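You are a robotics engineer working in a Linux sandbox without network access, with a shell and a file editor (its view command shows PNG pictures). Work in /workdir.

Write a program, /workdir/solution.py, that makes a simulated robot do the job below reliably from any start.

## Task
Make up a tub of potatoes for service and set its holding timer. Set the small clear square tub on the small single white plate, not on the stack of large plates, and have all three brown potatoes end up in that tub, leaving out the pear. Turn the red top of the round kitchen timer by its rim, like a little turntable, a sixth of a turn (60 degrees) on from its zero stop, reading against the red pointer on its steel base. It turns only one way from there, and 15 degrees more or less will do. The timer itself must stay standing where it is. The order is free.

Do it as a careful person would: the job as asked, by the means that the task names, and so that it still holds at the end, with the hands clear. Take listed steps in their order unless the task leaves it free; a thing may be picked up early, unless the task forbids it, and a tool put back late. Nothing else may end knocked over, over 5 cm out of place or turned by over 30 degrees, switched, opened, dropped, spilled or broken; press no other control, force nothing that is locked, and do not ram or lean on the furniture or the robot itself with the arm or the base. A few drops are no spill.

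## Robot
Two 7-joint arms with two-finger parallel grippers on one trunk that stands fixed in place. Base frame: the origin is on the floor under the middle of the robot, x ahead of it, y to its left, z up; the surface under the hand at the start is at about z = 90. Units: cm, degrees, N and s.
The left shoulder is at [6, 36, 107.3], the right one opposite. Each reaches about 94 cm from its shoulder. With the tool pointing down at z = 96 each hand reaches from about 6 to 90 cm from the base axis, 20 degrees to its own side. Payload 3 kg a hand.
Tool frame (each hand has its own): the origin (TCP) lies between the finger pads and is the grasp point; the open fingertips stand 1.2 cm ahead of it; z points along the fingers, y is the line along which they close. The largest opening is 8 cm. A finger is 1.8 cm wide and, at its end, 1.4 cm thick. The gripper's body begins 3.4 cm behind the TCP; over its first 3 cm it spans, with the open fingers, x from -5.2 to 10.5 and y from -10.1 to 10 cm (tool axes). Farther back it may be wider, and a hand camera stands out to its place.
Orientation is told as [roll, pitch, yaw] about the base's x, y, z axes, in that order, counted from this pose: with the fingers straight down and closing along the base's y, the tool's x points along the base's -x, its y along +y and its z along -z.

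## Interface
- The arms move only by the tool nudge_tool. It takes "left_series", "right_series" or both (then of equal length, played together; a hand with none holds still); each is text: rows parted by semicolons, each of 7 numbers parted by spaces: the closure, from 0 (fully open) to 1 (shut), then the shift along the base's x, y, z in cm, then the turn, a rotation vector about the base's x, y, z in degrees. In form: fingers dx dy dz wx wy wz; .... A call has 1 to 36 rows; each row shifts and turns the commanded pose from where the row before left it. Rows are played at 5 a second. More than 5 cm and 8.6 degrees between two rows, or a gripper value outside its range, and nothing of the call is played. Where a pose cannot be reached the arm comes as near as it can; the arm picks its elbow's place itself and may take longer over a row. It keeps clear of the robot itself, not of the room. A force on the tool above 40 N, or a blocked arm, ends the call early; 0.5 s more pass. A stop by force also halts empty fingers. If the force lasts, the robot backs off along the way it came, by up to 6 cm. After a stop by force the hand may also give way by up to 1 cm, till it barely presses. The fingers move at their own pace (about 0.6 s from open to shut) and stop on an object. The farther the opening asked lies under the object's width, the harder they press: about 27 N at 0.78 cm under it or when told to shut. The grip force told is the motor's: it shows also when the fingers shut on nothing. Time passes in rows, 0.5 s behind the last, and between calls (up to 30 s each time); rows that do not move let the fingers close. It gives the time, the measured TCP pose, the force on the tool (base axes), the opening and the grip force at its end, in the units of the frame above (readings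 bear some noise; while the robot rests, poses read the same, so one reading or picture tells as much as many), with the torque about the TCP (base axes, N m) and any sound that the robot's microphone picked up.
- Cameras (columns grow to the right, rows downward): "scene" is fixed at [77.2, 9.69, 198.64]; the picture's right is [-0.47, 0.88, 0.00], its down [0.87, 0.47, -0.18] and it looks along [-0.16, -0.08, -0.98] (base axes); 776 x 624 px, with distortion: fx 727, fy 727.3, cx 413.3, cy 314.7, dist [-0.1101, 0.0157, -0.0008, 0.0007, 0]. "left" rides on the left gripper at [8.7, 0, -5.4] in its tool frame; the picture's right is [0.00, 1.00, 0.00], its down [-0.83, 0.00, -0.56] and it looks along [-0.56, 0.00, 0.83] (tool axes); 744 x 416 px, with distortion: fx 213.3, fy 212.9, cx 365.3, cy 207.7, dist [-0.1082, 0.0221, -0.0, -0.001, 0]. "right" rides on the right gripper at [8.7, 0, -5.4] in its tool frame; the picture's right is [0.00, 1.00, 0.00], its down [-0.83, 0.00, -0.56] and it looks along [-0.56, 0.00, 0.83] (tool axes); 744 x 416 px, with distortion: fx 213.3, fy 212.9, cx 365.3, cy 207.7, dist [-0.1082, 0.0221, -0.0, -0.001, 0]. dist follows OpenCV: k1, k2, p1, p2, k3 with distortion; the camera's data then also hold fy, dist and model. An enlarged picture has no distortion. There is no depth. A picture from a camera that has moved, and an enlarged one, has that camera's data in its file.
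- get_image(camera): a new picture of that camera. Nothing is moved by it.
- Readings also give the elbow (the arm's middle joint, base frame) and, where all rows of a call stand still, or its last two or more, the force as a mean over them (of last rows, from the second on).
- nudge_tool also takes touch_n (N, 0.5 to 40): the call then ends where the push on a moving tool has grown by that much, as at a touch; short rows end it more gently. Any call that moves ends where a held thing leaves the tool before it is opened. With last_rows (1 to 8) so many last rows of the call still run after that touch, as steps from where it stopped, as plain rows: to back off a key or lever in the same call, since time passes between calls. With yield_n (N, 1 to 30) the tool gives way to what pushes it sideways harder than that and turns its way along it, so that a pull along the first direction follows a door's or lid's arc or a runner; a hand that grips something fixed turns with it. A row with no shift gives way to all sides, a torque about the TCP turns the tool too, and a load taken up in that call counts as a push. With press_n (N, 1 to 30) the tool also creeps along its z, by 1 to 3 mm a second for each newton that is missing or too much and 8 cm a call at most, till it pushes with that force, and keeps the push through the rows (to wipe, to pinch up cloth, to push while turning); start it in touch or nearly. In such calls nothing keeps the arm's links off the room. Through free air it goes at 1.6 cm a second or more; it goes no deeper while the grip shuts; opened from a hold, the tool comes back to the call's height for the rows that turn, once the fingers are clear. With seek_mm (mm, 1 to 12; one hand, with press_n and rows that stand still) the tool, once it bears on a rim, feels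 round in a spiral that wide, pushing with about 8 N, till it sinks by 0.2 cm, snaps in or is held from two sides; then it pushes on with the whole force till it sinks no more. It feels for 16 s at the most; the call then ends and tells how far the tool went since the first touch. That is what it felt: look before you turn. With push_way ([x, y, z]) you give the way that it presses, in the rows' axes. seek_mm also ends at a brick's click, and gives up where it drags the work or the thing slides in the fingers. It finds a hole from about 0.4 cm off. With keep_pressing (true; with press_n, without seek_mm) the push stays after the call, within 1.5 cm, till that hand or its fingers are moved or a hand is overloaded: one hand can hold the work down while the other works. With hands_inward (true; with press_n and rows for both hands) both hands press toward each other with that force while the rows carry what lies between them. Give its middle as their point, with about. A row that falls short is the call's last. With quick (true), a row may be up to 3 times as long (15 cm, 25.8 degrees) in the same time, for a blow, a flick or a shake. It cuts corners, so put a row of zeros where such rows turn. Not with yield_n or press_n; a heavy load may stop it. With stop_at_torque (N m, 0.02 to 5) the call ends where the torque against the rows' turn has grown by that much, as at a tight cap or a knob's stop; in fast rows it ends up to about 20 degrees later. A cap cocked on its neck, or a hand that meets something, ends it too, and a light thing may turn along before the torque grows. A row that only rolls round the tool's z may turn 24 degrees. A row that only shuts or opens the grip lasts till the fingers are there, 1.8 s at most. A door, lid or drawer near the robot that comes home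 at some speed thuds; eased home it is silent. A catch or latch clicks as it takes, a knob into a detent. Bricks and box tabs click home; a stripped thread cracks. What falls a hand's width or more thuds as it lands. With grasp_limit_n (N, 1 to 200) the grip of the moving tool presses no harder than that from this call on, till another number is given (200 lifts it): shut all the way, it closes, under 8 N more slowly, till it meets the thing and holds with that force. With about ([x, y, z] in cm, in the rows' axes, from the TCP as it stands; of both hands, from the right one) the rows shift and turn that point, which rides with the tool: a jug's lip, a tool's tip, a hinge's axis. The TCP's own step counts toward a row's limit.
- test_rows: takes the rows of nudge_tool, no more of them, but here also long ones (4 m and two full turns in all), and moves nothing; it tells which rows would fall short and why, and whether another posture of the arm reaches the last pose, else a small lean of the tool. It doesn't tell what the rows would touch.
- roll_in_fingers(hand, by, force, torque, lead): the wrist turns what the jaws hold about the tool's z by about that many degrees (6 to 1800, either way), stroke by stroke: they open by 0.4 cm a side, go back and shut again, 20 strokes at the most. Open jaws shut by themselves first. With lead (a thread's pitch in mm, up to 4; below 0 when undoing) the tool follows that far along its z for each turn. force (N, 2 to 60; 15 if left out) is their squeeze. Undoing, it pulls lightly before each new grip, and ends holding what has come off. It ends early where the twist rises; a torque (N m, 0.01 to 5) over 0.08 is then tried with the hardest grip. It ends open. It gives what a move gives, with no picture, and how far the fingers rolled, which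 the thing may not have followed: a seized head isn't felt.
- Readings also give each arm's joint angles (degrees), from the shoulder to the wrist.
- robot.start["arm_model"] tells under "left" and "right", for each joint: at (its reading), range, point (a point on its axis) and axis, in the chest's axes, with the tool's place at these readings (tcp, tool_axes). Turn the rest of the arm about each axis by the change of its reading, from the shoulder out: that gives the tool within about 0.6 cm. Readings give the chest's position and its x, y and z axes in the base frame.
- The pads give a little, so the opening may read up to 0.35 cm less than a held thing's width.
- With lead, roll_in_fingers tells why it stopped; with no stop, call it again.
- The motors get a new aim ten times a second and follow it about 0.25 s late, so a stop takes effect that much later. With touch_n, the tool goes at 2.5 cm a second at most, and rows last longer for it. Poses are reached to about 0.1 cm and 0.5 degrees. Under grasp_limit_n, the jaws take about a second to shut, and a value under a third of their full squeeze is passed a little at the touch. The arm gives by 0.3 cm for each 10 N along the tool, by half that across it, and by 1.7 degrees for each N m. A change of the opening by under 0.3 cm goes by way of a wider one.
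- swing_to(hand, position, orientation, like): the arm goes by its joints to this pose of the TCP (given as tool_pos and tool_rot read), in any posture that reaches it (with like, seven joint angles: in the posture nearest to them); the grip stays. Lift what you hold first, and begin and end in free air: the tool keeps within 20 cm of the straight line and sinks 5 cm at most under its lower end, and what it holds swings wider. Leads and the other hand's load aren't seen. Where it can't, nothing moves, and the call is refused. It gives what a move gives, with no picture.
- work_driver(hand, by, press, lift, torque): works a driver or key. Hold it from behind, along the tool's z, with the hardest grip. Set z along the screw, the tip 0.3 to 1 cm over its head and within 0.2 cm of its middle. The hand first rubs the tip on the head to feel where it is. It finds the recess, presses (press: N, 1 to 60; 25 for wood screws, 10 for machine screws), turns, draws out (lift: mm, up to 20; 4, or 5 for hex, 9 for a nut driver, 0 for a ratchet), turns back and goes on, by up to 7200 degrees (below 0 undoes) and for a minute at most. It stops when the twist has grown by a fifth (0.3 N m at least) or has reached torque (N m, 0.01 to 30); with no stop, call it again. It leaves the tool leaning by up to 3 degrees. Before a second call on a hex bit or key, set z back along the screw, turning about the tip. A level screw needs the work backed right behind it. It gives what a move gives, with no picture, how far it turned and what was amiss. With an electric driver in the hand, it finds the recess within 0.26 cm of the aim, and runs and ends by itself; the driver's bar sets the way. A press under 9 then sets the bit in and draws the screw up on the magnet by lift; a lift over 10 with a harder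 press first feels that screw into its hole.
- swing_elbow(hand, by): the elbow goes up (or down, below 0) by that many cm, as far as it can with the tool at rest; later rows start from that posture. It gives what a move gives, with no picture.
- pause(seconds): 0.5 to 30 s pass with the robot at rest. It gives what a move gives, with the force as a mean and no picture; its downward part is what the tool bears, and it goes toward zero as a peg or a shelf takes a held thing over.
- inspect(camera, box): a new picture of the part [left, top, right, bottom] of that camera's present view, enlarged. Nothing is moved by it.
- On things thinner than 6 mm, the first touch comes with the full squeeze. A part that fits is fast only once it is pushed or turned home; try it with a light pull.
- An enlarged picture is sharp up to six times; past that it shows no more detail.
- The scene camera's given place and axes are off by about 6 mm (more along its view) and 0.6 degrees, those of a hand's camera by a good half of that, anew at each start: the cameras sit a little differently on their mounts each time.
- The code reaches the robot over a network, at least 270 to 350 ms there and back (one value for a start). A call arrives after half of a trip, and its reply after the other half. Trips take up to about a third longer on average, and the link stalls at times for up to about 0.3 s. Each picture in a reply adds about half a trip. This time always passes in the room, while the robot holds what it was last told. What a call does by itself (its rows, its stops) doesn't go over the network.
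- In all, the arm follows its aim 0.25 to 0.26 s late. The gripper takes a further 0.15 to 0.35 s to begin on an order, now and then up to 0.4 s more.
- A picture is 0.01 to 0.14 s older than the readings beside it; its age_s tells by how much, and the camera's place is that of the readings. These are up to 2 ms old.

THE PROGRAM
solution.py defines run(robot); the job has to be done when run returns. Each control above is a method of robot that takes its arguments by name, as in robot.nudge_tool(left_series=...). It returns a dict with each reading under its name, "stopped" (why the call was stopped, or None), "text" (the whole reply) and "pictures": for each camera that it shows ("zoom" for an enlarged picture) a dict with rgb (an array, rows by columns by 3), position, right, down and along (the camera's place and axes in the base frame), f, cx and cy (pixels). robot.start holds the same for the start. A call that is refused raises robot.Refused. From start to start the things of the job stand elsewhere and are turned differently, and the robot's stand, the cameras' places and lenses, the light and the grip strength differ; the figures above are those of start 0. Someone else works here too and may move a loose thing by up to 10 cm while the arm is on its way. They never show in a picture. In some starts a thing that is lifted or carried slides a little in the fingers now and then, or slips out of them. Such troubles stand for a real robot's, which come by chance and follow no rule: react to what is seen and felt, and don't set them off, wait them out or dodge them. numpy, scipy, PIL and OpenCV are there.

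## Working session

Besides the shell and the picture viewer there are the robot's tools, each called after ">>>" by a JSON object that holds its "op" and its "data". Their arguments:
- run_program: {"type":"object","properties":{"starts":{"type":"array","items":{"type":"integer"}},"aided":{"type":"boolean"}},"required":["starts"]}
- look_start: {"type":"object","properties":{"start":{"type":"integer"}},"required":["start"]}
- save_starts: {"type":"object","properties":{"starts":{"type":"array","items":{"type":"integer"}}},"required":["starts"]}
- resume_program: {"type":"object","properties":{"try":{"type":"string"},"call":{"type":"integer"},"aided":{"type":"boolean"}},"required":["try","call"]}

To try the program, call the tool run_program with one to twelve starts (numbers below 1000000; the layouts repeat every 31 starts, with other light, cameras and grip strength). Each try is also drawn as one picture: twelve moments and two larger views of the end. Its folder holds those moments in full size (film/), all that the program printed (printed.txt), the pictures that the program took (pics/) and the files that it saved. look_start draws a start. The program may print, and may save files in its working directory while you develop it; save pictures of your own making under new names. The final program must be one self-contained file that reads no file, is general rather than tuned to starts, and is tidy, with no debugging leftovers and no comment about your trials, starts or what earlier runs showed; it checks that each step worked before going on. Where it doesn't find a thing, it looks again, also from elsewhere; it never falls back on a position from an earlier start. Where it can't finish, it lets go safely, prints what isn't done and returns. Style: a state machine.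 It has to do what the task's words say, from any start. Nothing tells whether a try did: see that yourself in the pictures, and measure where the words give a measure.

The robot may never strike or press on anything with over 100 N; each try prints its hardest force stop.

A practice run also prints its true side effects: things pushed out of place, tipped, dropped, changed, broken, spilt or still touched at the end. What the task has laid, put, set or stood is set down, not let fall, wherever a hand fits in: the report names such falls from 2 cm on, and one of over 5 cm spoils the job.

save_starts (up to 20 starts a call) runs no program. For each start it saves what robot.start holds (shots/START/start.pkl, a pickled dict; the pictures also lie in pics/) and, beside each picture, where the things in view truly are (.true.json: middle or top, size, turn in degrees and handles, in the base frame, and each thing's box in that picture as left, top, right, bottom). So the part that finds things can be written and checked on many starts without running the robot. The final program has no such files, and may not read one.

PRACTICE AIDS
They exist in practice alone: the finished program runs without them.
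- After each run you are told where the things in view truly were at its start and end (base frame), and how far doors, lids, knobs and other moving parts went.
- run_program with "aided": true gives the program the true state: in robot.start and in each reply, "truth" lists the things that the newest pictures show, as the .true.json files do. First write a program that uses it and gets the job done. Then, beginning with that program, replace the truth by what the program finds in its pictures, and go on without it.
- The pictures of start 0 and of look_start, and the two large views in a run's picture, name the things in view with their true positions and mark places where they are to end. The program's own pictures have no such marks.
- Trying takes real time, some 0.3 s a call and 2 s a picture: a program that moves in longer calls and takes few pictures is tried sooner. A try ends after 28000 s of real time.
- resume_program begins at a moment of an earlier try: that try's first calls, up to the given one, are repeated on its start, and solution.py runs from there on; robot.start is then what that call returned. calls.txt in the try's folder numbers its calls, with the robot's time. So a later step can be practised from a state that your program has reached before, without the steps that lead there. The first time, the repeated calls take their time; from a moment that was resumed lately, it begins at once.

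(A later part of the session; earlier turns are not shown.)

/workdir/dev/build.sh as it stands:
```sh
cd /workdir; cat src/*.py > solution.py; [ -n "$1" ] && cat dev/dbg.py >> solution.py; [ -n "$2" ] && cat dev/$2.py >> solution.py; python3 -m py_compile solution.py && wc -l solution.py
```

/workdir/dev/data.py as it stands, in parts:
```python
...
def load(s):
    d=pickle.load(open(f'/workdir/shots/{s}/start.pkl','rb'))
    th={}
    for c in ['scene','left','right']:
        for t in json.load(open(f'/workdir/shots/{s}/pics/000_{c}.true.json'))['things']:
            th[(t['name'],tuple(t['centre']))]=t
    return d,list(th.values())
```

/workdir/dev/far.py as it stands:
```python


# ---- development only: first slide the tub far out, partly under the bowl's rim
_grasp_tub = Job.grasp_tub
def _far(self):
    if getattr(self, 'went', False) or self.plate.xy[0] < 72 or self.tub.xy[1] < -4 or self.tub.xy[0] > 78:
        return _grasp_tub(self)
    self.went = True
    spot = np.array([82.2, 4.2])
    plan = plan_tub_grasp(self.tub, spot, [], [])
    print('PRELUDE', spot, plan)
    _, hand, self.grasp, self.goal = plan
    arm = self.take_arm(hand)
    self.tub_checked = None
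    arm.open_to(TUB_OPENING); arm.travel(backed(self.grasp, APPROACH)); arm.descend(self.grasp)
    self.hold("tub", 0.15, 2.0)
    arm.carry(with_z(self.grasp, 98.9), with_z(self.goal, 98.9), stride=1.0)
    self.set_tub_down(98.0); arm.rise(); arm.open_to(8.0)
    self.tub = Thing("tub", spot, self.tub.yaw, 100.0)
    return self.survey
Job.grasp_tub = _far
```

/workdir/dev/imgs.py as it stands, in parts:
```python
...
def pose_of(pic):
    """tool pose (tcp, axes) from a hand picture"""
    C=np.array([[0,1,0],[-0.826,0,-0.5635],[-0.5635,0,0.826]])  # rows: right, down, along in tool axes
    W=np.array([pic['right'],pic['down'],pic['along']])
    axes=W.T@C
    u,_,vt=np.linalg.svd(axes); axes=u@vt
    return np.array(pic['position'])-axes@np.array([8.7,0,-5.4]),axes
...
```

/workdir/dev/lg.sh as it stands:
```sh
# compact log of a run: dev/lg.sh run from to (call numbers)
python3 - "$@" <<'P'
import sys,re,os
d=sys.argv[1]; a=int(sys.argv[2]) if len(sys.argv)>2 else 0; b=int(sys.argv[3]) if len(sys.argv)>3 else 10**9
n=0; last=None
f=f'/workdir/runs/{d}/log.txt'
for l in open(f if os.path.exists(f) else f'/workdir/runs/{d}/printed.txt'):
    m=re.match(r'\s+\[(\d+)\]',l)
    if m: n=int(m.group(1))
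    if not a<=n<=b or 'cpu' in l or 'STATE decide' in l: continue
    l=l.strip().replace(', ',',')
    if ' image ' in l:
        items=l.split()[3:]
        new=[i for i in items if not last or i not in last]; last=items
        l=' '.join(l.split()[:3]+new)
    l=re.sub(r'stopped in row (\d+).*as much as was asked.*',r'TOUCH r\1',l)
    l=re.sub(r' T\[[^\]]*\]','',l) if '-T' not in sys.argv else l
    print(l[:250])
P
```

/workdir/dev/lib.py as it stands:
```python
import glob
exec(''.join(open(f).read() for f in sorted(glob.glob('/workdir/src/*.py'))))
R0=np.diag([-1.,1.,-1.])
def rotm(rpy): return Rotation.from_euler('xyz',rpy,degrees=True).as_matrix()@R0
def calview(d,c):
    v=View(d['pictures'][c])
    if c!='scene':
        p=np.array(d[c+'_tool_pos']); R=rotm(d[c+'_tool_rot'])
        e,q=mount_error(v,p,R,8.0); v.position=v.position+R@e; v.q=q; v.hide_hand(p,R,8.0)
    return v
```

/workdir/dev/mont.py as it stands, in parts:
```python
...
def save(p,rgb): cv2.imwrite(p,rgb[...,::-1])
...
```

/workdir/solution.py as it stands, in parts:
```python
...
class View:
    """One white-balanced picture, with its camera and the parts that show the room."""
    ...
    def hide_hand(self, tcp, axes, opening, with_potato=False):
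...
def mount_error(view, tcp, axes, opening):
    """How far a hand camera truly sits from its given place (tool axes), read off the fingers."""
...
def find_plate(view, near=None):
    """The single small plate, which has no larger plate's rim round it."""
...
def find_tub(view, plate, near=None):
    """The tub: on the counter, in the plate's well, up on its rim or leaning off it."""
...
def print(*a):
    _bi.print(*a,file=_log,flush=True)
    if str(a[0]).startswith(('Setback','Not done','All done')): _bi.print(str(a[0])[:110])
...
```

>>> {"op": "run_program", "data": {"starts": [3385,3406,3407,3361], "aided": true}}

```text
start 3385: the program ran to its end; ended at 390 s after 167 calls; force stops 0; side effects: none; picture: runs/028_start3385/film.png
truly, at the start (base frame, cm): clear tub middle [76.0, -7.0, 95.0], turned -180.0 degrees; side plate middle [74.0, -26.0, 91.0], turned -180.0 degrees; potato middle [81.2, 14.0, 92.6], turned -1.0 degrees; potato middle [67.4, 24.5, 92.6], turned 88.0 degrees; potato middle [82.0, 27.0, 92.6], turned -180.0 degrees; dial middle [68.7, 9.9, 94.8], turned to 0.0 degrees (shut 0.0, open 355.0); pear middle [70.0, 37.0, 94.9], turned 180.0 degrees
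truly, at the end (base frame, cm): clear tub middle [74.1, -26.4, 96.2], turned 177.0 degrees; side plate middle [73.9, -26.1, 91.0], turned 180.0 degrees; potato middle [71.8, -28.2, 94.2], turned -33.0 degrees; potato middle [76.4, -24.0, 94.4], turned -36.0 degrees; potato middle [73.7, -27.2, 99.2], turned 128.0 degrees; dial middle [68.5, 9.8, 94.8], turned to 61.3 degrees (shut 0.0, open 355.0); kitchen timer middle [68.5, 9.8, 91.7], turned 159.0 degrees; pear middle [70.0, 37.0, 94.9], turned 180.0 degrees
truly, parts that move: dial turns from 0 (shut) to 355 (open) degrees: 0 at the start, 0 to 63.3 on the way, 61.3 at the end; left clean ware counter sliding door slides from 0 (shut) to 590 (open) mm: 0 at the start, 0 to 0 on the way, 0 at the end
All done.

start 3406: the program ran to its end; ended at 450 s after 192 calls; force stops 0; side effects: none; picture: runs/028_start3406/film.png
truly, at the start (base frame, cm): clear tub middle [76.0, -2.0, 95.0], turned 180.0 degrees; side plate middle [74.0, -21.0, 91.0], turned 180.0 degrees; potato middle [80.0, 18.1, 92.6], turned -27.0 degrees; potato middle [67.7, 28.5, 92.6], turned -69.0 degrees; potato middle [82.0, 32.0, 92.6], turned 180.0 degrees; dial middle [68.0, 12.3, 94.8], turned to 0.0 degrees (shut 0.0, open 355.0); pear middle [70.0, 42.0, 94.9], turned 180.0 degrees; kitchen timer middle [68.0, 12.3, 91.7], turned 109.0 degrees
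truly, at the end (base frame, cm): clear tub middle [73.3, -21.4, 96.2], turned -175.0 degrees; side plate middle [73.7, -21.0, 91.0], turned -176.0 degrees; potato middle [72.1, -23.8, 94.3], turned -8.0 degrees; potato middle [76.2, -18.7, 95.3], turned -41.0 degrees; potato middle [70.0, -19.6, 97.7], turned 118.0 degrees; dial middle [67.7, 12.3, 94.8], turned to 57.8 degrees (shut 0.0, open 355.0); kitchen timer middle [67.7, 12.3, 91.7], turned 104.0 degrees; pear middle [70.0, 42.0, 94.9], turned 180.0 degrees
truly, parts that move: dial turns from 0 (shut) to 355 (open) degrees: 0 at the start, 0 to 60.3 on the way, 57.8 at the end; left clean ware counter sliding door slides from 0 (shut) to 590 (open) mm: 0 at the start, 0 to 0 on the way, 0 at the end
All done.

start 3407: the program ran to its end; ended at 425 s after 174 calls; force stops 0; side effects: none; picture: runs/028_start3407/film.png
truly, at the start (base frame, cm): clear tub middle [76.0, -2.0, 95.0], turned -180.0 degrees; side plate middle [74.0, -21.0, 91.0], turned -180.0 degrees; potato middle [78.8, 15.7, 92.6], turned 151.0 degrees; potato middle [66.8, 30.0, 92.6], turned -13.0 degrees; potato middle [82.0, 32.0, 92.6], turned -180.0 degrees; dial middle [66.3, 12.1, 94.8], turned to 0.0 degrees (shut 0.0, open 355.0); pear middle [70.0, 42.0, 94.9], turned 180.0 degrees
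truly, at the end (base frame, cm): clear tub middle [73.8, -21.5, 96.2], turned 176.0 degrees; side plate middle [73.8, -21.1, 91.0], turned -180.0 degrees; potato middle [71.2, -23.2, 94.3], turned 133.0 degrees; potato middle [76.3, -18.7, 94.4], turned -26.0 degrees; potato middle [76.7, -24.6, 96.6], turned 160.0 degrees; dial middle [66.3, 12.1, 94.8], turned to 63.5 degrees (shut 0.0, open 355.0); kitchen timer middle [66.3, 12.1, 91.7], turned -20.0 degrees; pear middle [70.0, 42.0, 94.9], turned 180.0 degrees
truly, parts that move: dial turns from 0 (shut) to 355 (open) degrees: 0 at the start, 0 to 65.7 on the way, 63.5 at the end; left clean ware counter sliding door slides from 0 (shut) to 590 (open) mm: 0 at the start, 0 to 0 on the way, 0 at the end
All done.

start 3361: the program ran to its end; ended at 375 s after 163 calls; force stops 0; side effects: none; picture: runs/028_start3361/film.png
truly, at the start (base frame, cm): clear tub middle [65.5, -4.1, 95.0], turned -89.0 degrees; side plate middle [64.0, -26.0, 91.0], turned 180.0 degrees; potato middle [74.0, 13.0, 92.6], turned 180.0 degrees; potato middle [60.0, 23.9, 92.6], turned 104.0 degrees; potato middle [72.0, 27.0, 92.6], turned 180.0 degrees; dial middle [57.5, 12.6, 94.8], turned to 0.0 degrees (shut 0.0, open 355.0); pear middle [60.0, 37.0, 94.9], turned 180.0 degrees; kitchen timer middle [57.5, 12.6, 91.7], turned -123.0 degrees
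truly, at the end (base frame, cm): clear tub middle [64.4, -26.1, 96.2], turned -94.0 degrees; side plate middle [63.9, -26.1, 91.0], turned -178.0 degrees; potato middle [65.0, -28.5, 94.2], turned -140.0 degrees; potato middle [64.2, -27.0, 98.8], turned -141.0 degrees; potato middle [62.6, -23.0, 94.5], turned -141.0 degrees; dial middle [57.5, 12.6, 94.8], turned to 63.4 degrees (shut 0.0, open 355.0); kitchen timer middle [57.5, 12.6, 91.7], turned -123.0 degrees; pear middle [60.0, 37.0, 94.9], turned 180.0 degrees; washing up bowl middle [94.0, -19.0, 97.5], turned -90.0 degrees
truly, parts that move: dial turns from 0 (shut) to 355 (open) degrees: 0 at the start, 0 to 65.3 on the way, 63.4 at the end; left clean ware counter sliding door slides from 0 (shut) to 590 (open) mm: 0 at the start, 0 to 0 on the way, 0 at the end
All done.
```

```bash
cd /workdir; cp dev/solution_v4h.py solution.py; bash dev/ev.sh 028; for r in 028_start3406 028_start3407; do echo "=== $r"; bash dev/lg.sh $r 13 46 | grep -v "^STATE survey" | cut -c1-150; done
```

```text
== 028_start3361 timer 0.2 64.5 heaps 1:49 2:87 3:107
   [161] decide All done.
== 028_start3385 timer 0.0 62.2 heaps 1:46 2:87 3:112
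   [100] relay_potato slide 6.27->5.98
   [165] decide All done.
== 028_start3406 timer 0.2 59.2 heaps 1:50 2:97 3:128
   [190] decide All done.
== 028_start3407 timer 0.0 64.0 heaps 1:46 2:91 3:123
   [172] decide All done.
=== 028_start3406
[13] t34.5 l [68.86,-2.23,97.97] [4.7,0.0,-88.7] F[0.2,-0.4,-0.3] w0.27 q19,38,17 {'grasp_limit_n': 200}
[14] t37.5 l [75.04,4.32,98.9] [5.1,0.3,-89.9] F[-0.2,0.9,-3.5] w0.27 q14,42,16
[15] t39.2 l [75.03,4.31,97.98] [5.2,0.2,-89.9] F[0.0,0.6,-2.3] w0.27 q14,42,16 {'touch_n': 3.0} TOUCH r5
[16] t41.2 l [75.02,4.29,97.95] [4.8,0.1,-89.9] F[-0.4,-0.3,0.4] w5.98 q14,42,16
[17] t43.0 l [74.61,4.26,102.98] [4.8,0.1,-89.9] F[0.3,0.4,0.2] w5.98 q14,40,16
[18] t44.4 l [74.59,4.25,108.02] [4.9,0.0,-89.9] F[0.5,0.5,0.1] w5.98 q15,39,17
[19] t46.0 l [74.58,4.25,108.0] [4.9,0.0,-89.9] F[-0.5,0.2,0.5] w7.97 q15,39,17
[20] t49.6 l [57.01,21.89,119.96] [-0.2,-0.1,0.0] F[0.6,-0.3,-1.0] w7.97 q8,-6,7
[21] t52.0 r [56.95,-19.83,120.03] [-0.1,0.0,-0.1] F[-0.1,0.0,0.0] w7.99 q10,-5,7
[22] image left tub[82.2,4.5,95.0]y-180.0t0 plate[74.0,-21.0,91.0]y180.0t0 potato[80.0,18.1,92.6]y-27.0t0 potato[67.7,28.5,92.6]y-69.0t0 potato[82.0,3
[23] image right
STATE check_tub | loaded 0 heap 0 | plate(73.8,-21.2,0,q0.93) tub(82.2,4.2,1,q1.00) timer(67.7,12.4,139,q0.97) pear(69.6,41.8,-139,q0.48) bowl(104.5,-
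[24] t56.7 r [54.01,-39.97,118.04] [0.1,0.0,0.0] F[0.0,0.6,-0.5] w7.99 q1,-14,-5
[25] t59.5 l [75.44,8.28,109.08] [-0.1,0.0,-0.2] F[-1.0,-0.6,0.1] w7.97 q17,41,9
[26] image left
STATE grasp_tub | loaded 0 heap 0 | plate(73.8,-21.2,0,q0.93) tub(82.4,4.5,0,q0.78) timer(67.7,12.4,139,q0.97) pear(69.6,41.8,-139,q0.48) bowl(104.5,-
[27] t64.3 l [53.9,39.85,118.11] [-0.3,-0.1,-0.1] F[-0.3,-0.2,0.4] w7.97 q-2,-15,-2
[28] t65.9 r [54.03,-39.92,118.04] [0.0,0.0,0.0] F[0.3,0.7,-0.6] w5.99 q1,-14,-5
[29] t70.4 r [74.32,3.27,108.03] [-4.9,-8.0,90.1] F[0.2,0.7,0.9] w5.99 q21,45,14
[30] t72.0 r [74.33,3.22,106.9] [-4.9,-8.1,90.0] F[0.9,0.2,-0.6] w5.99 q21,45,14 {'touch_n': 4.0}
[31] t76.8 r [75.1,4.39,98.08] [-4.9,-8.0,90.0] F[0.0,0.7,0.4] w5.99 q21,50,14 {'touch_n': 4.0}
[32] t78.8 r [75.12,4.44,98.1] [-5.2,-8.0,90.1] F[0.5,-0.4,0.1] w0.33 q22,50,14 {'grasp_limit_n': 200}
STATE place_tub | loaded 0 heap 0 | plate(73.8,-21.2,0,q0.93) tub(82.4,4.5,0,q0.78) timer(67.7,12.4,139,q0.97) pear(69.6,41.8,-139,q0.48) bowl(104.5,-
[33] t85.7 r [66.57,-21.28,105.57] [-4.9,-7.8,90.0] F[0.5,0.3,-3.5] w0.35 q0,11,13
[34] image right tub[73.7,-21.3,102.4]y180.0t1
[35] t90.5 r [66.45,-21.28,99.45] [-4.9,-7.7,90.0] F[0.9,0.3,-1.8] w0.35 q0,14,12 {'touch_n': 3.0} TOUCH r15
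[36] t92.5 r [66.49,-21.36,99.44] [-4.7,-7.9,90.1] F[0.4,0.2,-0.6] w6.0 q0,15,13
[37] t94.3 r [66.14,-22.03,104.31] [-4.7,-7.9,90.0] F[0.0,0.0,-0.1] w6.0 q-0,10,13
[38] t95.7 r [66.08,-21.98,107.99] [-4.8,-7.9,90.0] F[0.0,-0.7,0.2] w6.0 q-0,8,13
[39] t97.3 r [66.07,-21.97,107.96] [-4.8,-7.9,90.1] F[-0.1,-0.1,-0.5] w8.02 q-0,8,13
STATE check_tub | loaded 0 heap 0 | plate(73.8,-21.2,0,q0.93) tub(73.8,-21.2,0,q1.00) timer(67.7,12.4,139,q0.97) pear(69.6,41.8,-139,q0.48) bowl(104.5
[40] t100.9 r [77.49,-21.12,110.11] [0.0,-0.2,0.1] F[-0.7,0.0,-0.6] w8.02 q11,35,1
[41] image right tub[73.6,-21.2,96.2]y180.0t1 plate[74.0,-21.0,91.0]y-179.0t0
[42] t104.9 r [56.98,-20.07,120.0] [0.0,-0.3,0.0] F[0.2,0.2,1.3] w8.02 q14,-5,4
[43] t107.3 l [56.92,21.83,120.0] [-0.1,0.0,-0.1] F[-0.4,0.4,-0.4] w7.97 q6,-6,10
[44] image left
[45] image right
STATE grasp_potato | loaded 0 heap 0 | plate(73.8,-21.2,0,q0.93) tub(73.3,-22.0,89,q0.72) timer(67.6,12.4,151,q0.97) pear(69.6,41.9,-138,q0.46) bowl(1
[46] t111.9 r [54.06,-40.05,117.97] [0.1,-0.3,0.0] F[-1.1,-0.2,-0.4] w8.02 q4,-15,-8
=== 028_start3407
[13] t35.6 l [68.95,-2.25,97.96] [4.7,-0.1,-88.9] F[1.6,0.1,0.9] w0.28 q21,37,14 {'grasp_limit_n': 200}
[14] t39.4 l [75.01,4.09,98.97] [5.0,-0.1,-89.9] F[-0.3,-0.5,-2.9] w0.28 q16,42,13
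[15] t41.2 l [74.95,4.14,97.92] [5.0,-0.1,-89.9] F[-0.9,-1.1,-1.7] w0.28 q16,42,13 {'touch_n': 3.0} TOUCH r5
[16] t43.8 l [75.0,4.11,97.8] [5.0,0.3,-90.0] F[0.1,0.8,1.1] w6.0 q16,42,13
[17] t45.6 l [74.6,4.16,102.78] [5.0,0.3,-90.0] F[-0.2,0.6,-1.5] w6.0 q16,39,13
[18] t47.1 l [74.78,4.32,107.92] [5.0,0.2,-90.0] F[0.2,0.3,-0.5] w6.0 q17,39,14
[19] t48.8 l [74.78,4.33,107.9] [5.0,0.3,-90.0] F[-0.9,-0.2,-0.1] w8.01 q17,39,14
[20] t52.4 l [57.09,21.95,119.95] [0.1,-0.1,-0.2] F[-0.7,1.0,0.0] w8.01 q11,-6,4
[21] t54.9 r [56.96,-19.7,120.07] [-0.1,0.0,0.0] F[-0.2,0.4,0.0] w8.01 q11,-5,6
[22] image left tub[82.2,4.4,95.0]y-180.0t0 plate[74.0,-21.0,91.0]y-180.0t0 potato[78.8,15.7,92.6]y151.0t0 potato[66.8,30.0,92.6]y-13.0t0 potato[82.0,
[23] image right
STATE check_tub | loaded 0 heap 0 | plate(74.0,-21.2,0,q0.91) tub(82.2,4.2,1,q1.00) timer(66.1,12.2,131,q0.96) bowl(104.9,-14.3,0,q0.36) potato(78.2,1
[24] t59.9 r [53.69,-39.82,117.97] [0.1,0.0,0.0] F[0.3,0.6,-0.1] w8.01 q2,-15,-6
[25] t62.7 l [75.49,8.35,108.91] [0.3,0.2,-0.3] F[0.1,0.4,-0.2] w8.01 q18,41,6
[26] image left
STATE grasp_tub | loaded 0 heap 0 | plate(74.0,-21.2,0,q0.91) tub(82.3,4.4,0,q0.71) timer(66.1,12.2,131,q0.96) bowl(104.9,-14.3,0,q0.36) potato(78.2,1
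[27] t67.7 l [53.9,39.9,117.96] [0.2,0.0,-0.3] F[-0.3,0.3,0.8] w8.01 q0,-15,-4
[28] t69.3 r [53.71,-39.77,117.95] [0.0,0.0,0.0] F[0.2,-0.1,0.9] w5.99 q2,-15,-6
[29] t73.8 r [74.22,3.49,108.01] [-4.8,-7.9,89.8] F[-0.4,0.3,-0.7] w5.99 q22,45,13
[30] t75.4 r [74.25,3.38,106.84] [-4.8,-8.0,90.2] F[0.8,0.9,-0.4] w5.99 q21,45,13 {'touch_n': 4.0}
[31] t80.3 r [74.95,4.58,98.01] [-4.9,-8.0,90.2] F[-0.1,0.3,-0.3] w5.99 q22,50,13 {'touch_n': 4.0}
[32] t82.1 r [74.96,4.58,98.04] [-5.3,-7.9,90.1] F[-1.2,-0.7,1.5] w0.34 q22,50,13 {'grasp_limit_n': 200}
STATE place_tub | loaded 0 heap 0 | plate(74.0,-21.2,0,q0.91) tub(82.3,4.4,0,q0.71) timer(66.1,12.2,131,q0.96) bowl(104.9,-14.3,0,q0.36) potato(78.2,1
[33] t88.7 r [66.69,-20.89,102.6] [-4.8,-8.1,90.1] F[0.5,-0.3,-1.9] w0.35 q0,13,13
[34] image right tub[73.8,-21.0,99.5]y-180.0t1
[35] t92.1 r [66.67,-20.99,99.34] [-4.8,-8.1,90.2] F[-0.2,0.2,-3.2] w0.35 q0,15,13 {'touch_n': 3.0} TOUCH r9
[36] t94.1 r [66.71,-20.96,99.38] [-4.7,-7.9,90.1] F[-0.5,0.3,0.0] w6.01 q1,15,13
[37] t96.0 r [66.35,-21.72,104.36] [-4.7,-7.9,90.0] F[0.5,0.0,-0.2] w6.01 q-0,11,13
[38] t97.4 r [66.31,-21.72,108.02] [-4.8,-7.9,90.1] F[-0.6,-0.8,0.6] w6.01 q-0,9,13
[39] t99.1 r [66.3,-21.71,108.02] [-4.7,-7.9,90.1] F[0.0,-0.7,0.2] w8.02 q-0,9,13
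STATE check_tub | loaded 0 heap 0 | plate(74.0,-21.2,0,q0.91) tub(74.0,-21.2,0,q1.00) timer(66.1,12.2,131,q0.96) bowl(104.9,-14.3,0,q0.36) potato(78.2
[40] t102.7 r [77.71,-21.26,110.14] [-0.3,0.3,-0.3] F[0.0,0.7,0.2] w8.02 q11,36,1
[41] image right tub[73.8,-21.0,96.2]y-180.0t1
[42] t106.7 r [57.09,-19.93,119.99] [-0.4,0.1,-0.2] F[0.3,0.1,-0.9] w8.02 q14,-5,4
[43] t109.1 l [57.0,21.88,119.9] [0.3,0.1,-0.2] F[0.5,-0.2,0.5] w8.01 q8,-6,7
[44] image left
[45] image right
STATE grasp_potato | loaded 0 heap 0 | plate(74.0,-21.2,0,q0.91) tub(73.3,-21.2,0,q0.84) timer(66.2,12.2,107,q0.94) bowl(104.9,-14.3,0,q0.36) potato(7
[46] t114.3 r [53.93,-39.98,118.08] [-0.2,0.1,-0.2] F[0.1,1.1,0.3] w8.02 q5,-15,-8
```

```bash
cd /workdir; sed -i 's/np.array(\[82.2, 4.2\])/np.array([82.9, 5.6])/' dev/far.py; bash dev/build.sh dbg far
```

```text
1546 solution.py
```

>>> {"op": "run_program", "data": {"starts": [3437], "aided": true}}

```text
start 3437: the program ran to its end; ended at 479 s after 196 calls; force stops 0; side effects: none; picture: runs/029_start3437/film.png
truly, at the start (base frame, cm): clear tub middle [76.0, -2.0, 95.0], turned 180.0 degrees; side plate middle [74.0, -21.0, 91.0], turned 180.0 degrees; potato middle [80.0, 18.1, 92.6], turned -27.0 degrees; potato middle [67.7, 28.5, 92.6], turned -69.0 degrees; potato middle [82.0, 32.0, 92.6], turned 180.0 degrees; dial middle [68.0, 12.3, 94.8], turned to 0.0 degrees (shut 0.0, open 355.0); pear middle [70.0, 42.0, 94.9], turned 180.0 degrees; kitchen timer middle [68.0, 12.3, 91.7], turned 109.0 degrees
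truly, at the end (base frame, cm): clear tub middle [73.6, -21.6, 96.2], turned 176.0 degrees; side plate middle [73.8, -21.2, 91.0], turned -179.0 degrees; potato middle [71.2, -23.1, 94.3], turned -51.0 degrees; potato middle [76.3, -19.7, 94.3], turned -48.0 degrees; potato middle [73.2, -22.5, 98.9], turned 133.0 degrees; dial middle [67.9, 12.3, 94.8], turned to 60.1 degrees (shut 0.0, open 355.0); kitchen timer middle [67.9, 12.3, 91.7], turned 106.0 degrees; pear middle [70.0, 42.0, 94.9], turned 180.0 degrees
truly, parts that move: dial turns from 0 (shut) to 355 (open) degrees: 0 at the start, 0 to 62.5 on the way, 60.1 at the end; left clean ware counter sliding door slides from 0 (shut) to 590 (open) mm: 0 at the start, 0 to 0 on the way, 0 at the end
All done.
```

```bash
cd /workdir; bash dev/lg.sh 029_start3437 22 44 | grep -v "^STATE survey" | cut -c1-150; bash dev/build.sh; diff dev/solution_v4h.py solution.py; awk 'length>100' solution.py | wc -l; python3 -m pyflakes solution.py 2>&1 | head; grep -n "open(\|pickle\|truth" solution.py
```

```text
[22] image left tub[82.9,5.7,95.0]y180.0t0 plate[74.0,-21.0,91.0]y180.0t0 potato[80.0,18.1,92.6]y-27.0t0 potato[67.7,28.5,92.6]y-69.0t0 potato[82.0,32
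[23] image right
STATE check_tub | loaded 0 heap 0 | plate(73.8,-21.1,0,q0.94) tub(82.9,5.6,1,q1.00) timer(67.6,12.3,132,q0.97) pear(69.4,41.7,-137,q0.49) bowl(104.6,-
[24] t62.2 r [53.93,-40.05,118.15] [0.1,0.0,0.0] F[-1.3,0.3,0.1] w8.01 q-4,-15,-1
[25] t65.0 l [76.07,9.47,109.0] [0.3,-0.1,-0.4] F[0.1,-1.0,0.7] w8.0 q17,42,6
[26] image left
STATE grasp_tub | loaded 0 heap 0 | plate(73.8,-21.1,0,q0.94) tub(82.9,5.7,0,q0.63) timer(67.6,12.3,132,q0.97) pear(69.4,41.7,-137,q0.49) bowl(104.6,-
[27] t70.0 l [54.09,40.03,117.89] [0.2,-0.2,-0.4] F[-0.4,-0.6,0.4] w8.0 q-0,-14,-4
[28] t71.7 r [53.95,-40.01,118.16] [0.0,0.0,0.0] F[0.4,0.1,0.1] w6.01 q-4,-14,-1
[29] t76.1 r [74.77,3.27,108.14] [-4.8,-15.0,90.1] F[0.2,-0.2,1.0] w6.01 q17,43,18
[30] t77.8 r [74.91,3.33,106.78] [-4.8,-15.0,89.9] F[-0.5,-0.7,-0.9] w6.01 q16,44,18 {'touch_n': 4.0}
[31] t82.9 r [75.71,5.67,98.22] [-4.8,-15.0,89.9] F[0.2,0.1,1.4] w6.01 q19,51,18 {'touch_n': 4.0}
[32] t85.0 r [75.73,5.7,98.3] [-5.6,-15.0,90.3] F[0.4,0.1,2.3] w0.43 q19,50,18 {'grasp_limit_n': 200}
STATE place_tub | loaded 0 heap 0 | plate(73.8,-21.1,0,q0.94) tub(82.9,5.7,0,q0.63) timer(67.6,12.3,132,q0.97) pear(69.4,41.7,-137,q0.49) bowl(104.6,-
[33] t92.1 r [66.49,-21.17,105.46] [-4.9,-14.8,90.0] F[-0.3,0.3,-3.7] w0.36 q-6,10,18
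[34] image right tub[73.5,-21.2,102.0]y179.0t2
[35] t96.6 r [66.53,-21.17,99.76] [-5.0,-14.8,90.0] F[-0.4,-0.4,-2.6] w0.36 q-6,14,18 {'touch_n': 3.0} TOUCH r15
[36] t98.1 r [66.52,-21.28,99.77] [-5.0,-14.8,90.0] F[-0.5,0.3,-0.2] w1.41 q-6,14,18
[37] t99.6 r [66.68,-21.08,98.97] [-5.0,-14.8,90.0] F[0.1,-0.5,0.0] w1.41 q-6,15,18 {'touch_n': 5.0}
[38] t101.6 r [66.67,-21.09,98.99] [-5.0,-14.8,90.0] F[-0.3,0.0,-0.4] w5.96 q-6,15,18
[39] t103.5 r [66.11,-22.36,103.86] [-5.0,-14.8,90.0] F[0.0,-0.1,0.0] w5.96 q-7,10,18
[40] t105.0 r [66.02,-22.22,107.93] [-5.0,-14.8,90.0] F[0.0,-1.0,0.0] w5.96 q-7,8,18
[41] t106.6 r [66.04,-22.21,107.96] [-5.0,-14.8,90.0] F[-0.6,-0.4,0.6] w7.98 q-7,8,18
STATE check_tub | loaded 0 heap 0 | plate(73.8,-21.1,0,q0.94) tub(73.8,-21.1,0,q1.00) timer(67.6,12.3,132,q0.97) pear(69.4,41.7,-137,q0.49) bowl(104.6
[42] t110.3 r [77.51,-21.1,110.04] [0.0,-0.4,-0.2] F[1.1,0.6,-1.1] w7.98 q8,35,5
[43] image right tub[73.5,-21.1,96.2]y180.0t2 plate[74.0,-21.1,91.0]y-180.0t0
[44] t114.8 r [57.17,-20.08,119.88] [0.1,-0.1,-0.1] F[0.6,-0.7,-0.7] w7.98 q10,-5,7
1486 solution.py
701c701,704
<     """Cost, hand, pose for pinching a wall, and the pose that then stands the tub on the goal."""
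---
>     """Cost, hand, pose for pinching a wall, and the pose that then stands the tub on the goal.
> 
>     The hand may lean along the wall, which takes it farther out.
>     """
703c706
<     for hand, wall in product(SIDE, range(4)):
---
>     for hand, wall, lean in product(SIDE, range(4), (0, -8, 8, -15, 15)):
708c711
<             level = pose_at(tub.xy + arm * heading(outward), tub.top - 2.0, yaw, roll=roll)
---
>             level = pose_at(tub.xy + arm * heading(outward), tub.top - 2.0, yaw, lean, roll)
712c715
<                                 yaw + turn, roll=roll)
---
>                                 yaw + turn, lean, roll)
714,715c717,720
<                         - 0.3 * SIDE[hand] * heading(outward)[1] - SIDE[hand] * goal[1] / 40)
<                 if reaches(hand, with_z(grasp, TRAVEL_Z), with_z(place, TRAVEL_Z)):
---
>                         + abs(lean) / 3 - 0.3 * SIDE[hand] * heading(outward)[1]
>                         - SIDE[hand] * goal[1] / 40)
>                 if reaches(hand, backed(grasp, APPROACH), with_z(grasp, grasp[2] + 5),
>                            with_z(place, TRAVEL_Z)):
798,799c803,817
< def plan_carry(hand, start, end, thing, others, on_counter):
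<     """Waypoints of a low way from over start to over end on which a thing clears the others."""
---
> def way_out(grasp, load, others):
>     """A waypoint that draws a held thing out from under the bowl's rim, if it lies there."""
>     points = np.vstack([load, grasp[:3] + hand_points(7.0) @ tool_axes(grasp[3:]).T])
>     column = np.vstack([points + (0, 0, lift) for lift in range(1, 13)])
>     if clearance(column, [thing for thing in others if thing.kind == "bowl"]) > 0.6:
>         return []
>     shifts = [np.r_[length * way, 0.0] for length in range(1, 6)
>               for way in heading(np.arange(0, 360, 30)).T]
>     shift = max(shifts, key=lambda shift: clearance(column + shift, others)
>                 - 0.1 * np.linalg.norm(shift))
>     return [grasp + np.r_[shift[:2], 1.0, 0, 0, 0]]
> 
> 
> def plan_carry(hand, grasp, end, thing, others, on_counter):
>     """Waypoints of a low way from a grasp to over end on which a thing clears the others."""
800a819,820
>     out = way_out(grasp, load, others)
>     start = out[0] if out else grasp
807c827
<         path = [with_z(pose, min(start[2], end[2]) + lift) for pose in (start, middle, end)]
---
>         path = [with_z(pose, min(grasp[2], end[2]) + lift) for pose in (start, middle, end)]
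816c836
<                 points = np.vstack([points, carried(load, start, pose)])
---
>                 points = np.vstack([points, carried(load, grasp, pose)])
822c842
<     return best[1] if best else [with_z(pose, TRAVEL_Z) for pose in (start, end)]
---
>     return out + (best[1] if best else [with_z(pose, TRAVEL_Z) for pose in (start, end)])
0
python3.13: No module named pyflakes
```

```bash
cd /workdir; cp solution.py dev/solution_v5.py; rm -rf dev/src_v5; cp -r src dev/src_v5
```

```text
(no output)
```

>>> {"op": "run_program", "data": {"starts": [3501,3502,3503,3504,3505,3506,3507,3508,3509,3510]}}

```text
start 3501: the program ran to its end; ended at 394 s after 169 calls; force stops 0; side effects: none; picture: runs/030_start3501/film.png
truly, at the start (base frame, cm): clear tub middle [65.7, -11.1, 95.0], turned 176.0 degrees; side plate middle [69.0, -31.0, 91.0], turned 180.0 degrees; potato middle [77.1, 12.7, 92.6], turned -1.0 degrees; potato middle [63.0, 20.0, 92.6], turned 180.0 degrees; potato middle [77.0, 22.0, 92.6], turned 180.0 degrees; dial middle [56.6, 10.7, 94.8], turned to 0.0 degrees (shut 0.0, open 355.0); pear middle [65.0, 32.0, 94.9], turned 180.0 degrees; kitchen timer middle [56.6, 10.7, 91.7], turned 178.0 degrees
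truly, at the end (base frame, cm): clear tub middle [69.1, -31.7, 96.2], turned -178.0 degrees; side plate middle [69.0, -31.1, 91.0], turned -180.0 degrees; potato middle [71.5, -33.4, 94.3], turned 59.0 degrees; potato middle [70.0, -31.7, 98.7], turned -125.0 degrees; potato middle [66.2, -30.1, 94.3], turned -121.0 degrees; dial middle [56.5, 10.7, 94.8], turned to 60.4 degrees (shut 0.0, open 355.0); pear middle [65.0, 32.0, 94.9], turned 180.0 degrees; kitchen timer middle [56.5, 10.7, 91.7], turned 174.0 degrees
truly, parts that move: dial turns from 0 (shut) to 355 (open) degrees: 0 at the start, 0 to 62.5 on the way, 60.4 at the end; left clean ware counter sliding door slides from 0 (shut) to 590 (open) mm: 0 at the start, 0 to 0 on the way, 0 at the end
The timer reads -0.2 degrees.
The timer reads 61.2 degrees.
All done.

start 3502: the program ran to its end; ended at 400 s after 167 calls; force stops 0; side effects: none; picture: runs/030_start3502/film.png
truly, at the start (base frame, cm): clear tub middle [68.6, -5.3, 95.0], turned -86.0 degrees; side plate middle [69.0, -26.0, 91.0], turned 180.0 degrees; potato middle [75.1, 15.6, 92.6], turned -3.0 degrees; potato middle [65.6, 25.1, 92.6], turned 178.0 degrees; potato middle [77.0, 27.0, 92.6], turned 180.0 degrees; dial middle [57.0, 16.5, 94.8], turned to 0.0 degrees (shut 0.0, open 355.0); kitchen timer middle [57.0, 16.5, 91.7], turned 4.0 degrees; pear middle [65.0, 37.0, 94.9], turned 180.0 degrees
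truly, at the end (base frame, cm): clear tub middle [68.7, -26.0, 96.2], turned -87.0 degrees; side plate middle [69.0, -26.0, 91.0], turned -180.0 degrees; potato middle [66.9, -28.4, 94.2], turned -39.0 degrees; potato middle [68.0, -27.1, 98.7], turned 147.0 degrees; potato middle [70.3, -23.5, 94.5], turned 139.0 degrees; dial middle [56.9, 16.5, 94.8], turned to 60.3 degrees (shut 0.0, open 355.0); kitchen timer middle [56.9, 16.5, 91.7], turned 0.0 degrees; pear middle [65.0, 37.0, 94.9], turned 180.0 degrees
truly, parts that move: dial turns from 0 (shut) to 355 (open) degrees: 0 at the start, 0 to 62.8 on the way, 60.3 at the end; left clean ware counter sliding door slides from 0 (shut) to 590 (open) mm: 0 at the start, 0 to 0 on the way, 0 at the end
Setback: the fingers missed the tub
The timer reads 0.0 degrees.
The timer reads 61.0 degrees.
All done.

start 3503: the program ran to its end; ended at 420 s after 172 calls; force stops 0; side effects: none; picture: runs/030_start3503/film.png
truly, at the start (base frame, cm): clear tub middle [67.3, -3.1, 95.0], turned -1.0 degrees; side plate middle [69.0, -26.0, 91.0], turned -180.0 degrees; potato middle [71.2, 11.8, 92.6], turned -90.0 degrees; potato middle [63.0, 25.0, 92.6], turned -180.0 degrees; potato middle [75.7, 27.7, 92.6], turned -113.0 degrees; dial middle [57.3, 12.0, 94.8], turned to 0.0 degrees (shut 0.0, open 355.0); pear middle [65.0, 37.0, 94.9], turned 180.0 degrees; kitchen timer middle [57.3, 12.0, 91.7], turned 105.0 degrees
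truly, at the end (base frame, cm): clear tub middle [69.1, -26.4, 96.2], turned 3.0 degrees; side plate middle [69.0, -26.1, 91.0], turned -179.0 degrees; potato middle [70.9, -28.1, 94.3], turned 53.0 degrees; potato middle [69.4, -28.3, 98.8], turned -112.0 degrees; potato middle [66.3, -24.5, 95.1], turned -138.0 degrees; dial middle [57.0, 11.8, 94.8], turned to 61.7 degrees (shut 0.0, open 355.0); kitchen timer middle [57.0, 11.8, 91.7], turned 103.0 degrees; pear middle [65.0, 37.0, 94.9], turned 180.0 degrees
truly, parts that move: dial turns from 0 (shut) to 355 (open) degrees: 0 at the start, 0 to 64.1 on the way, 61.7 at the end; left clean ware counter sliding door slides from 0 (shut) to 590 (open) mm: 0 at the start, 0 to 0 on the way, 0 at the end
The timer reads 0.0 degrees.
The timer reads 63.0 degrees.
All done.

start 3504: the program ran to its end; ended at 404 s after 163 calls; force stops 0; side effects: none; picture: runs/030_start3504/film.png
truly, at the start (base frame, cm): clear tub middle [61.1, 0.5, 95.0], turned -91.0 degrees; side plate middle [64.0, -21.0, 91.0], turned -180.0 degrees; potato middle [73.2, 15.5, 92.6], turned 89.0 degrees; potato middle [55.7, 29.8, 92.6], turned -119.0 degrees; potato middle [72.0, 32.0, 92.6], turned -180.0 degrees; dial middle [64.9, 17.2, 94.8], turned to 0.0 degrees (shut 0.0, open 355.0); pear middle [60.0, 42.0, 94.9], turned 180.0 degrees; kitchen timer middle [64.9, 17.2, 91.7], turned -89.0 degrees
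truly, at the end (base frame, cm): clear tub middle [63.8, -20.6, 96.2], turned -92.0 degrees; side plate middle [63.7, -20.8, 91.0], turned 180.0 degrees; potato middle [63.8, -21.6, 99.2], turned -142.0 degrees; potato middle [65.5, -23.3, 94.3], turned -132.0 degrees; potato middle [62.4, -17.9, 94.5], turned -137.0 degrees; dial middle [65.0, 17.1, 94.8], turned to 60.1 degrees (shut 0.0, open 355.0); kitchen timer middle [65.0, 17.1, 91.7], turned -93.0 degrees; pear middle [60.0, 42.0, 94.9], turned 180.0 degrees; drying cloth middle [68.9, -48.1, 90.3]; washing up bowl middle [94.0, -14.0, 97.5], turned -90.0 degrees
truly, parts that move: dial turns from 0 (shut) to 355 (open) degrees: 0 at the start, 0 to 62 on the way, 60.1 at the end; left clean ware counter sliding door slides from 0 (shut) to 590 (open) mm: 0 at the start, 0 to 0 on the way, 0 at the end
The timer reads 0.5 degrees.
The timer reads 61.0 degrees.
All done.

start 3505: the program ran to its end; ended at 411 s after 177 calls; force stops 0; side effects: none; picture: runs/030_start3505/film.png
truly, at the start (base frame, cm): clear tub middle [71.0, -7.0, 95.0], turned 180.0 degrees; side plate middle [69.0, -26.0, 91.0], turned 180.0 degrees; potato middle [68.4, 10.9, 92.6], turned 104.0 degrees; potato middle [65.6, 24.6, 92.6], turned -149.0 degrees; potato middle [77.0, 27.0, 92.6], turned 180.0 degrees; dial middle [56.6, 14.1, 94.8], turned to 0.0 degrees (shut 0.0, open 355.0); pear middle [65.0, 37.0, 94.9], turned 180.0 degrees; kitchen timer middle [56.6, 14.1, 91.7], turned 75.0 degrees; washing up bowl middle [99.0, -19.0, 97.5], turned -90.0 degrees
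truly, at the end (base frame, cm): clear tub middle [69.0, -26.2, 96.2], turned -178.0 degrees; side plate middle [69.0, -26.0, 91.0], turned 180.0 degrees; potato middle [71.5, -27.8, 94.3], turned -128.0 degrees; potato middle [69.0, -27.1, 98.9], turned -122.0 degrees; potato middle [66.4, -24.1, 94.6], turned -138.0 degrees; dial middle [56.6, 14.1, 94.8], turned to 63.3 degrees (shut 0.0, open 355.0); kitchen timer middle [56.6, 14.1, 91.7], turned 74.0 degrees; pear middle [65.0, 37.0, 94.9], turned 180.0 degrees
truly, parts that move: dial turns from 0 (shut) to 355 (open) degrees: 0 at the start, 0 to 66 on the way, 63.3 at the end; left clean ware counter sliding door slides from 0 (shut) to 590 (open) mm: 0 at the start, 0 to 0 on the way, 0 at the end
The timer reads 0.0 degrees.
The timer reads 64.5 degrees.
All done.

start 3506: the program ran to its end; ended at 417 s after 186 calls; force stops 0; side effects: none; picture: runs/030_start3506/film.png
truly, at the start (base frame, cm): clear tub middle [71.0, -7.0, 95.0], turned 180.0 degrees; side plate middle [69.0, -26.0, 91.0], turned 180.0 degrees; potato middle [75.4, 14.2, 92.6], turned 12.0 degrees; potato middle [65.1, 25.2, 92.6], turned 179.0 degrees; potato middle [77.0, 27.0, 92.6], turned 180.0 degrees; dial middle [59.5, 7.9, 94.8], turned to 0.0 degrees (shut 0.0, open 355.0); pear middle [65.0, 37.0, 94.9], turned 180.0 degrees; kitchen timer middle [59.5, 7.9, 91.7], turned 166.0 degrees
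truly, at the end (base frame, cm): clear tub middle [68.9, -26.2, 96.2], turned -178.0 degrees; side plate middle [69.0, -26.0, 91.0], turned -180.0 degrees; potato middle [71.3, -27.9, 94.3], turned 59.0 degrees; potato middle [68.5, -27.3, 98.8], turned -122.0 degrees; potato middle [66.1, -24.5, 94.3], turned -119.0 degrees; dial middle [59.4, 7.8, 94.8], turned to 60.7 degrees (shut 0.0, open 355.0); pear middle [65.0, 37.0, 94.9], turned 180.0 degrees; kitchen timer middle [59.4, 7.8, 91.7], turned 163.0 degrees
truly, parts that move: dial turns from 0 (shut) to 355 (open) degrees: 0 at the start, 0 to 63 on the way, 60.7 at the end; left clean ware counter sliding door slides from 0 (shut) to 590 (open) mm: 0 at the start, 0 to 0 on the way, 0 at the end
Setback: the hand met something on its way down
The timer reads 0.0 degrees.
The timer reads 61.5 degrees.
All done.

start 3507: the program ran to its end; ended at 413 s after 178 calls; force stops 0; side effects: none; picture: runs/030_start3507/film.png
truly, at the start (base frame, cm): clear tub middle [66.0, -7.0, 95.0], turned 180.0 degrees; side plate middle [64.0, -26.0, 91.0], turned 180.0 degrees; potato middle [71.4, 12.9, 92.6], turned -63.0 degrees; potato middle [61.0, 25.5, 92.6], turned -179.0 degrees; potato middle [72.0, 27.0, 92.6], turned 180.0 degrees; dial middle [58.9, 8.8, 94.8], turned to 0.0 degrees (shut 0.0, open 355.0); pear middle [60.0, 37.0, 94.9], turned 180.0 degrees; kitchen timer middle [58.9, 8.8, 91.7], turned 59.0 degrees
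truly, at the end (base frame, cm): clear tub middle [64.5, -26.5, 96.2], turned -176.0 degrees; side plate middle [64.1, -26.3, 91.0], turned -179.0 degrees; potato middle [66.3, -28.3, 94.4], turned 55.0 degrees; potato middle [65.1, -26.9, 98.8], turned -114.0 degrees; potato middle [61.5, -24.7, 94.3], turned -125.0 degrees; dial middle [58.9, 8.8, 94.8], turned to 61.8 degrees (shut 0.0, open 355.0); pear middle [60.0, 37.0, 94.9], turned 180.0 degrees; kitchen timer middle [58.9, 8.8, 91.7], turned 57.0 degrees; washing up bowl middle [94.0, -19.0, 97.5], turned -90.0 degrees
truly, parts that move: dial turns from 0 (shut) to 355 (open) degrees: 0 at the start, 0 to 64.5 on the way, 61.8 at the end; left clean ware counter sliding door slides from 0 (shut) to 590 (open) mm: 0 at the start, 0 to 0 on the way, 0 at the end
The timer reads 0.0 degrees.
The timer reads 63.0 degrees.
All done.

start 3508: the program ran to its end; ended at 403 s after 173 calls; force stops 0; side effects: none; picture: runs/030_start3508/film.png
truly, at the start (base frame, cm): clear tub middle [61.8, 2.3, 95.0], turned -169.0 degrees; side plate middle [69.0, -21.0, 91.0], turned -180.0 degrees; potato middle [77.5, 12.1, 92.6], turned -91.0 degrees; potato middle [63.7, 28.0, 92.6], turned -144.0 degrees; potato middle [77.0, 32.0, 92.6], turned -180.0 degrees; dial middle [61.6, 17.1, 94.8], turned to 0.0 degrees (shut 0.0, open 355.0); kitchen timer middle [61.6, 17.1, 91.7], turned 97.0 degrees; pear middle [65.0, 42.0, 94.9], turned 180.0 degrees
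truly, at the end (base frame, cm): clear tub middle [68.9, -21.3, 96.2], turned 178.0 degrees; side plate middle [69.0, -21.1, 91.0], turned 180.0 degrees; potato middle [66.4, -22.8, 94.2], turned -44.0 degrees; potato middle [71.3, -19.2, 94.5], turned 152.0 degrees; potato middle [68.9, -22.1, 98.8], turned 131.0 degrees; dial middle [61.5, 17.1, 94.8], turned to 62.8 degrees (shut 0.0, open 355.0); kitchen timer middle [61.5, 17.1, 91.7], turned 95.0 degrees; pear middle [65.0, 42.0, 94.9], turned 180.0 degrees; drying cloth middle [73.9, -48.1, 90.3]
truly, parts that move: dial turns from 0 (shut) to 355 (open) degrees: 0 at the start, 0 to 65.2 on the way, 62.8 at the end; left clean ware counter sliding door slides from 0 (shut) to 590 (open) mm: 0 at the start, 0 to 0 on the way, 0 at the end
The timer reads -0.2 degrees.
The timer reads 64.0 degrees.
All done.

start 3509: the program ran to its end; ended at 388 s after 167 calls; force stops 0; side effects: none; picture: runs/030_start3509/film.png
truly, at the start (base frame, cm): clear tub middle [76.0, -7.0, 95.0], turned 180.0 degrees; side plate middle [74.0, -26.0, 91.0], turned 180.0 degrees; potato middle [81.2, 14.0, 92.6], turned -1.0 degrees; potato middle [67.4, 24.5, 92.6], turned 87.0 degrees; potato middle [82.0, 27.0, 92.6], turned 180.0 degrees; dial middle [68.7, 9.9, 94.8], turned to 0.0 degrees (shut 0.0, open 355.0); pear middle [70.0, 37.0, 94.9], turned 180.0 degrees; kitchen timer middle [68.7, 9.9, 91.7], turned 161.0 degrees
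truly, at the end (base frame, cm): clear tub middle [73.6, -26.2, 96.2], turned -175.0 degrees; side plate middle [73.9, -26.0, 91.0], turned -179.0 degrees; potato middle [71.9, -28.5, 94.3], turned -18.0 degrees; potato middle [75.6, -23.2, 94.3], turned -15.0 degrees; potato middle [72.8, -26.4, 99.0], turned 140.0 degrees; dial middle [68.5, 9.7, 94.8], turned to 59.1 degrees (shut 0.0, open 355.0); pear middle [70.0, 37.0, 94.9], turned 180.0 degrees; kitchen timer middle [68.5, 9.7, 91.7], turned 157.0 degrees
truly, parts that move: dial turns from 0 (shut) to 355 (open) degrees: 0 at the start, 0 to 61.2 on the way, 59.1 at the end; left clean ware counter sliding door slides from 0 (shut) to 590 (open) mm: 0 at the start, 0 to 0 on the way, 0 at the end
The timer reads 0.2 degrees.
The timer reads 60.0 degrees.
All done.

start 3510: the program ran to its end; ended at 409 s after 161 calls; force stops 0; side effects: none; picture: runs/030_start3510/film.png
truly, at the start (base frame, cm): clear tub middle [71.0, -2.0, 95.0], turned -180.0 degrees; side plate middle [69.0, -21.0, 91.0], turned -180.0 degrees; potato middle [75.3, 15.2, 92.6], turned -83.0 degrees; potato middle [61.8, 28.7, 92.6], turned -97.0 degrees; potato middle [77.0, 32.0, 92.6], turned -180.0 degrees; dial middle [64.4, 12.5, 94.8], turned to 0.0 degrees (shut 0.0, open 355.0); pear middle [65.0, 42.0, 94.9], turned 180.0 degrees; kitchen timer middle [64.4, 12.5, 91.7], turned 40.0 degrees
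truly, at the end (base frame, cm): clear tub middle [69.1, -21.9, 96.1], turned 178.0 degrees; side plate middle [69.1, -20.9, 91.0], turned 180.0 degrees; potato middle [67.0, -23.1, 94.2], turned -49.0 degrees; potato middle [68.5, -21.9, 98.6], turned 133.0 degrees; potato middle [72.2, -20.0, 94.3], turned 129.0 degrees; dial middle [64.2, 12.4, 94.8], turned to 58.6 degrees (shut 0.0, open 355.0); kitchen timer middle [64.2, 12.4, 91.7], turned 35.0 degrees; pear middle [65.0, 42.0, 94.9], turned 180.0 degrees; drying cloth middle [73.9, -48.1, 90.3]
truly, parts that move: dial turns from 0 (shut) to 355 (open) degrees: 0 at the start, 0 to 61.7 on the way, 58.6 at the end; left clean ware counter sliding door slides from 0 (shut) to 590 (open) mm: 0 at the start, 0 to 0 on the way, 0 at the end
The timer reads -0.2 degrees.
The timer reads 60.5 degrees.
All done.
```

```bash
cd /workdir; python3 - <<'E'
from PIL import Image, ImageDraw
import glob
im=Image.new('RGB',(5*320,2*250+2*215))
for i,s in enumerate(range(3501,3511)):
    f=Image.open(f'runs/030_start{s}/film.png').convert('RGB')
    a=f.crop((70,600,570,1000)).resize((320,250)); ImageDraw.Draw(a).text((4,4),str(s),fill=(255,255,0))
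    im.paste(a,((i%5)*320,(i//5)*250))
for r,s in enumerate((3502,3506)):
    P=sorted(glob.glob(f'runs/030_start{s}/pics/*_right.png'))[1:5]
    for k,p in enumerate(P):
        a=Image.open(p).convert('RGB').resize((385,215)); ImageDraw.Draw(a).text((4,4),f'{s} '+p.split('/')[-1],fill=(255,255,0))
        im.paste(a,(k*400,500+r*215))
im.save('view/final030.png')
E
cat > dev/t67.py <<'E'
import sys; sys.path.insert(0,'dev')
import json, glob
from lib import *
from PIL import Image
from imgs import pose_of
for s in(3502,3506):
    run=f'runs/030_start{s}'
    def pic(n):
        j=json.load(open(f'{run}/pics/{n}.json')); j['rgb']=np.array(Image.open(f'{run}/pics/{n}.png').convert('RGB')); return j
    p=pic('000_right'); t,a=pose_of(p); e,q=mount_error(View(p),t,a,8.0)
    plate=None
    for f in sorted(glob.glob(f'{run}/pics/*_right.png'))[1:5]:
        n=f.split('/')[-1][:-4]; p=pic(n); t,a=pose_of(p); v=View(p,a@e); v.hide_hand(t,a,8.0)
        plate=plate or find_plate(v,None); tub=find_tub(v,plate,None)
        print(s,n,tub and (tub.xy.round(1),round(tub.yaw),round(tub.quality,2)))
E
python3 dev/t67.py; cmp solution.py dev/solution_v5.py && echo "solution.py is the tried clean build"
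```

```text
3502 004_right (array([68.4, -5.3]), -86, np.float64(0.9))
3502 009_right (array([68.6, -5.3]), -87, np.float64(0.82))
3502 025_right (array([76.8, -1.4]), -88, np.float64(0.81))
3502 029_right (array([77. , -1.4]), -88, np.float64(0.8))
3506 004_right (array([71. , -7.1]), -1, np.float64(0.95))
3506 008_right (array([71.2, -7. ]), 0, np.float64(0.8))
3506 022_right (array([73.1, -1.4]), 0, np.float64(0.83))
3506 026_right (array([73.2, -1.2]), 0, np.float64(0.79))
solution.py is the tried clean build
```

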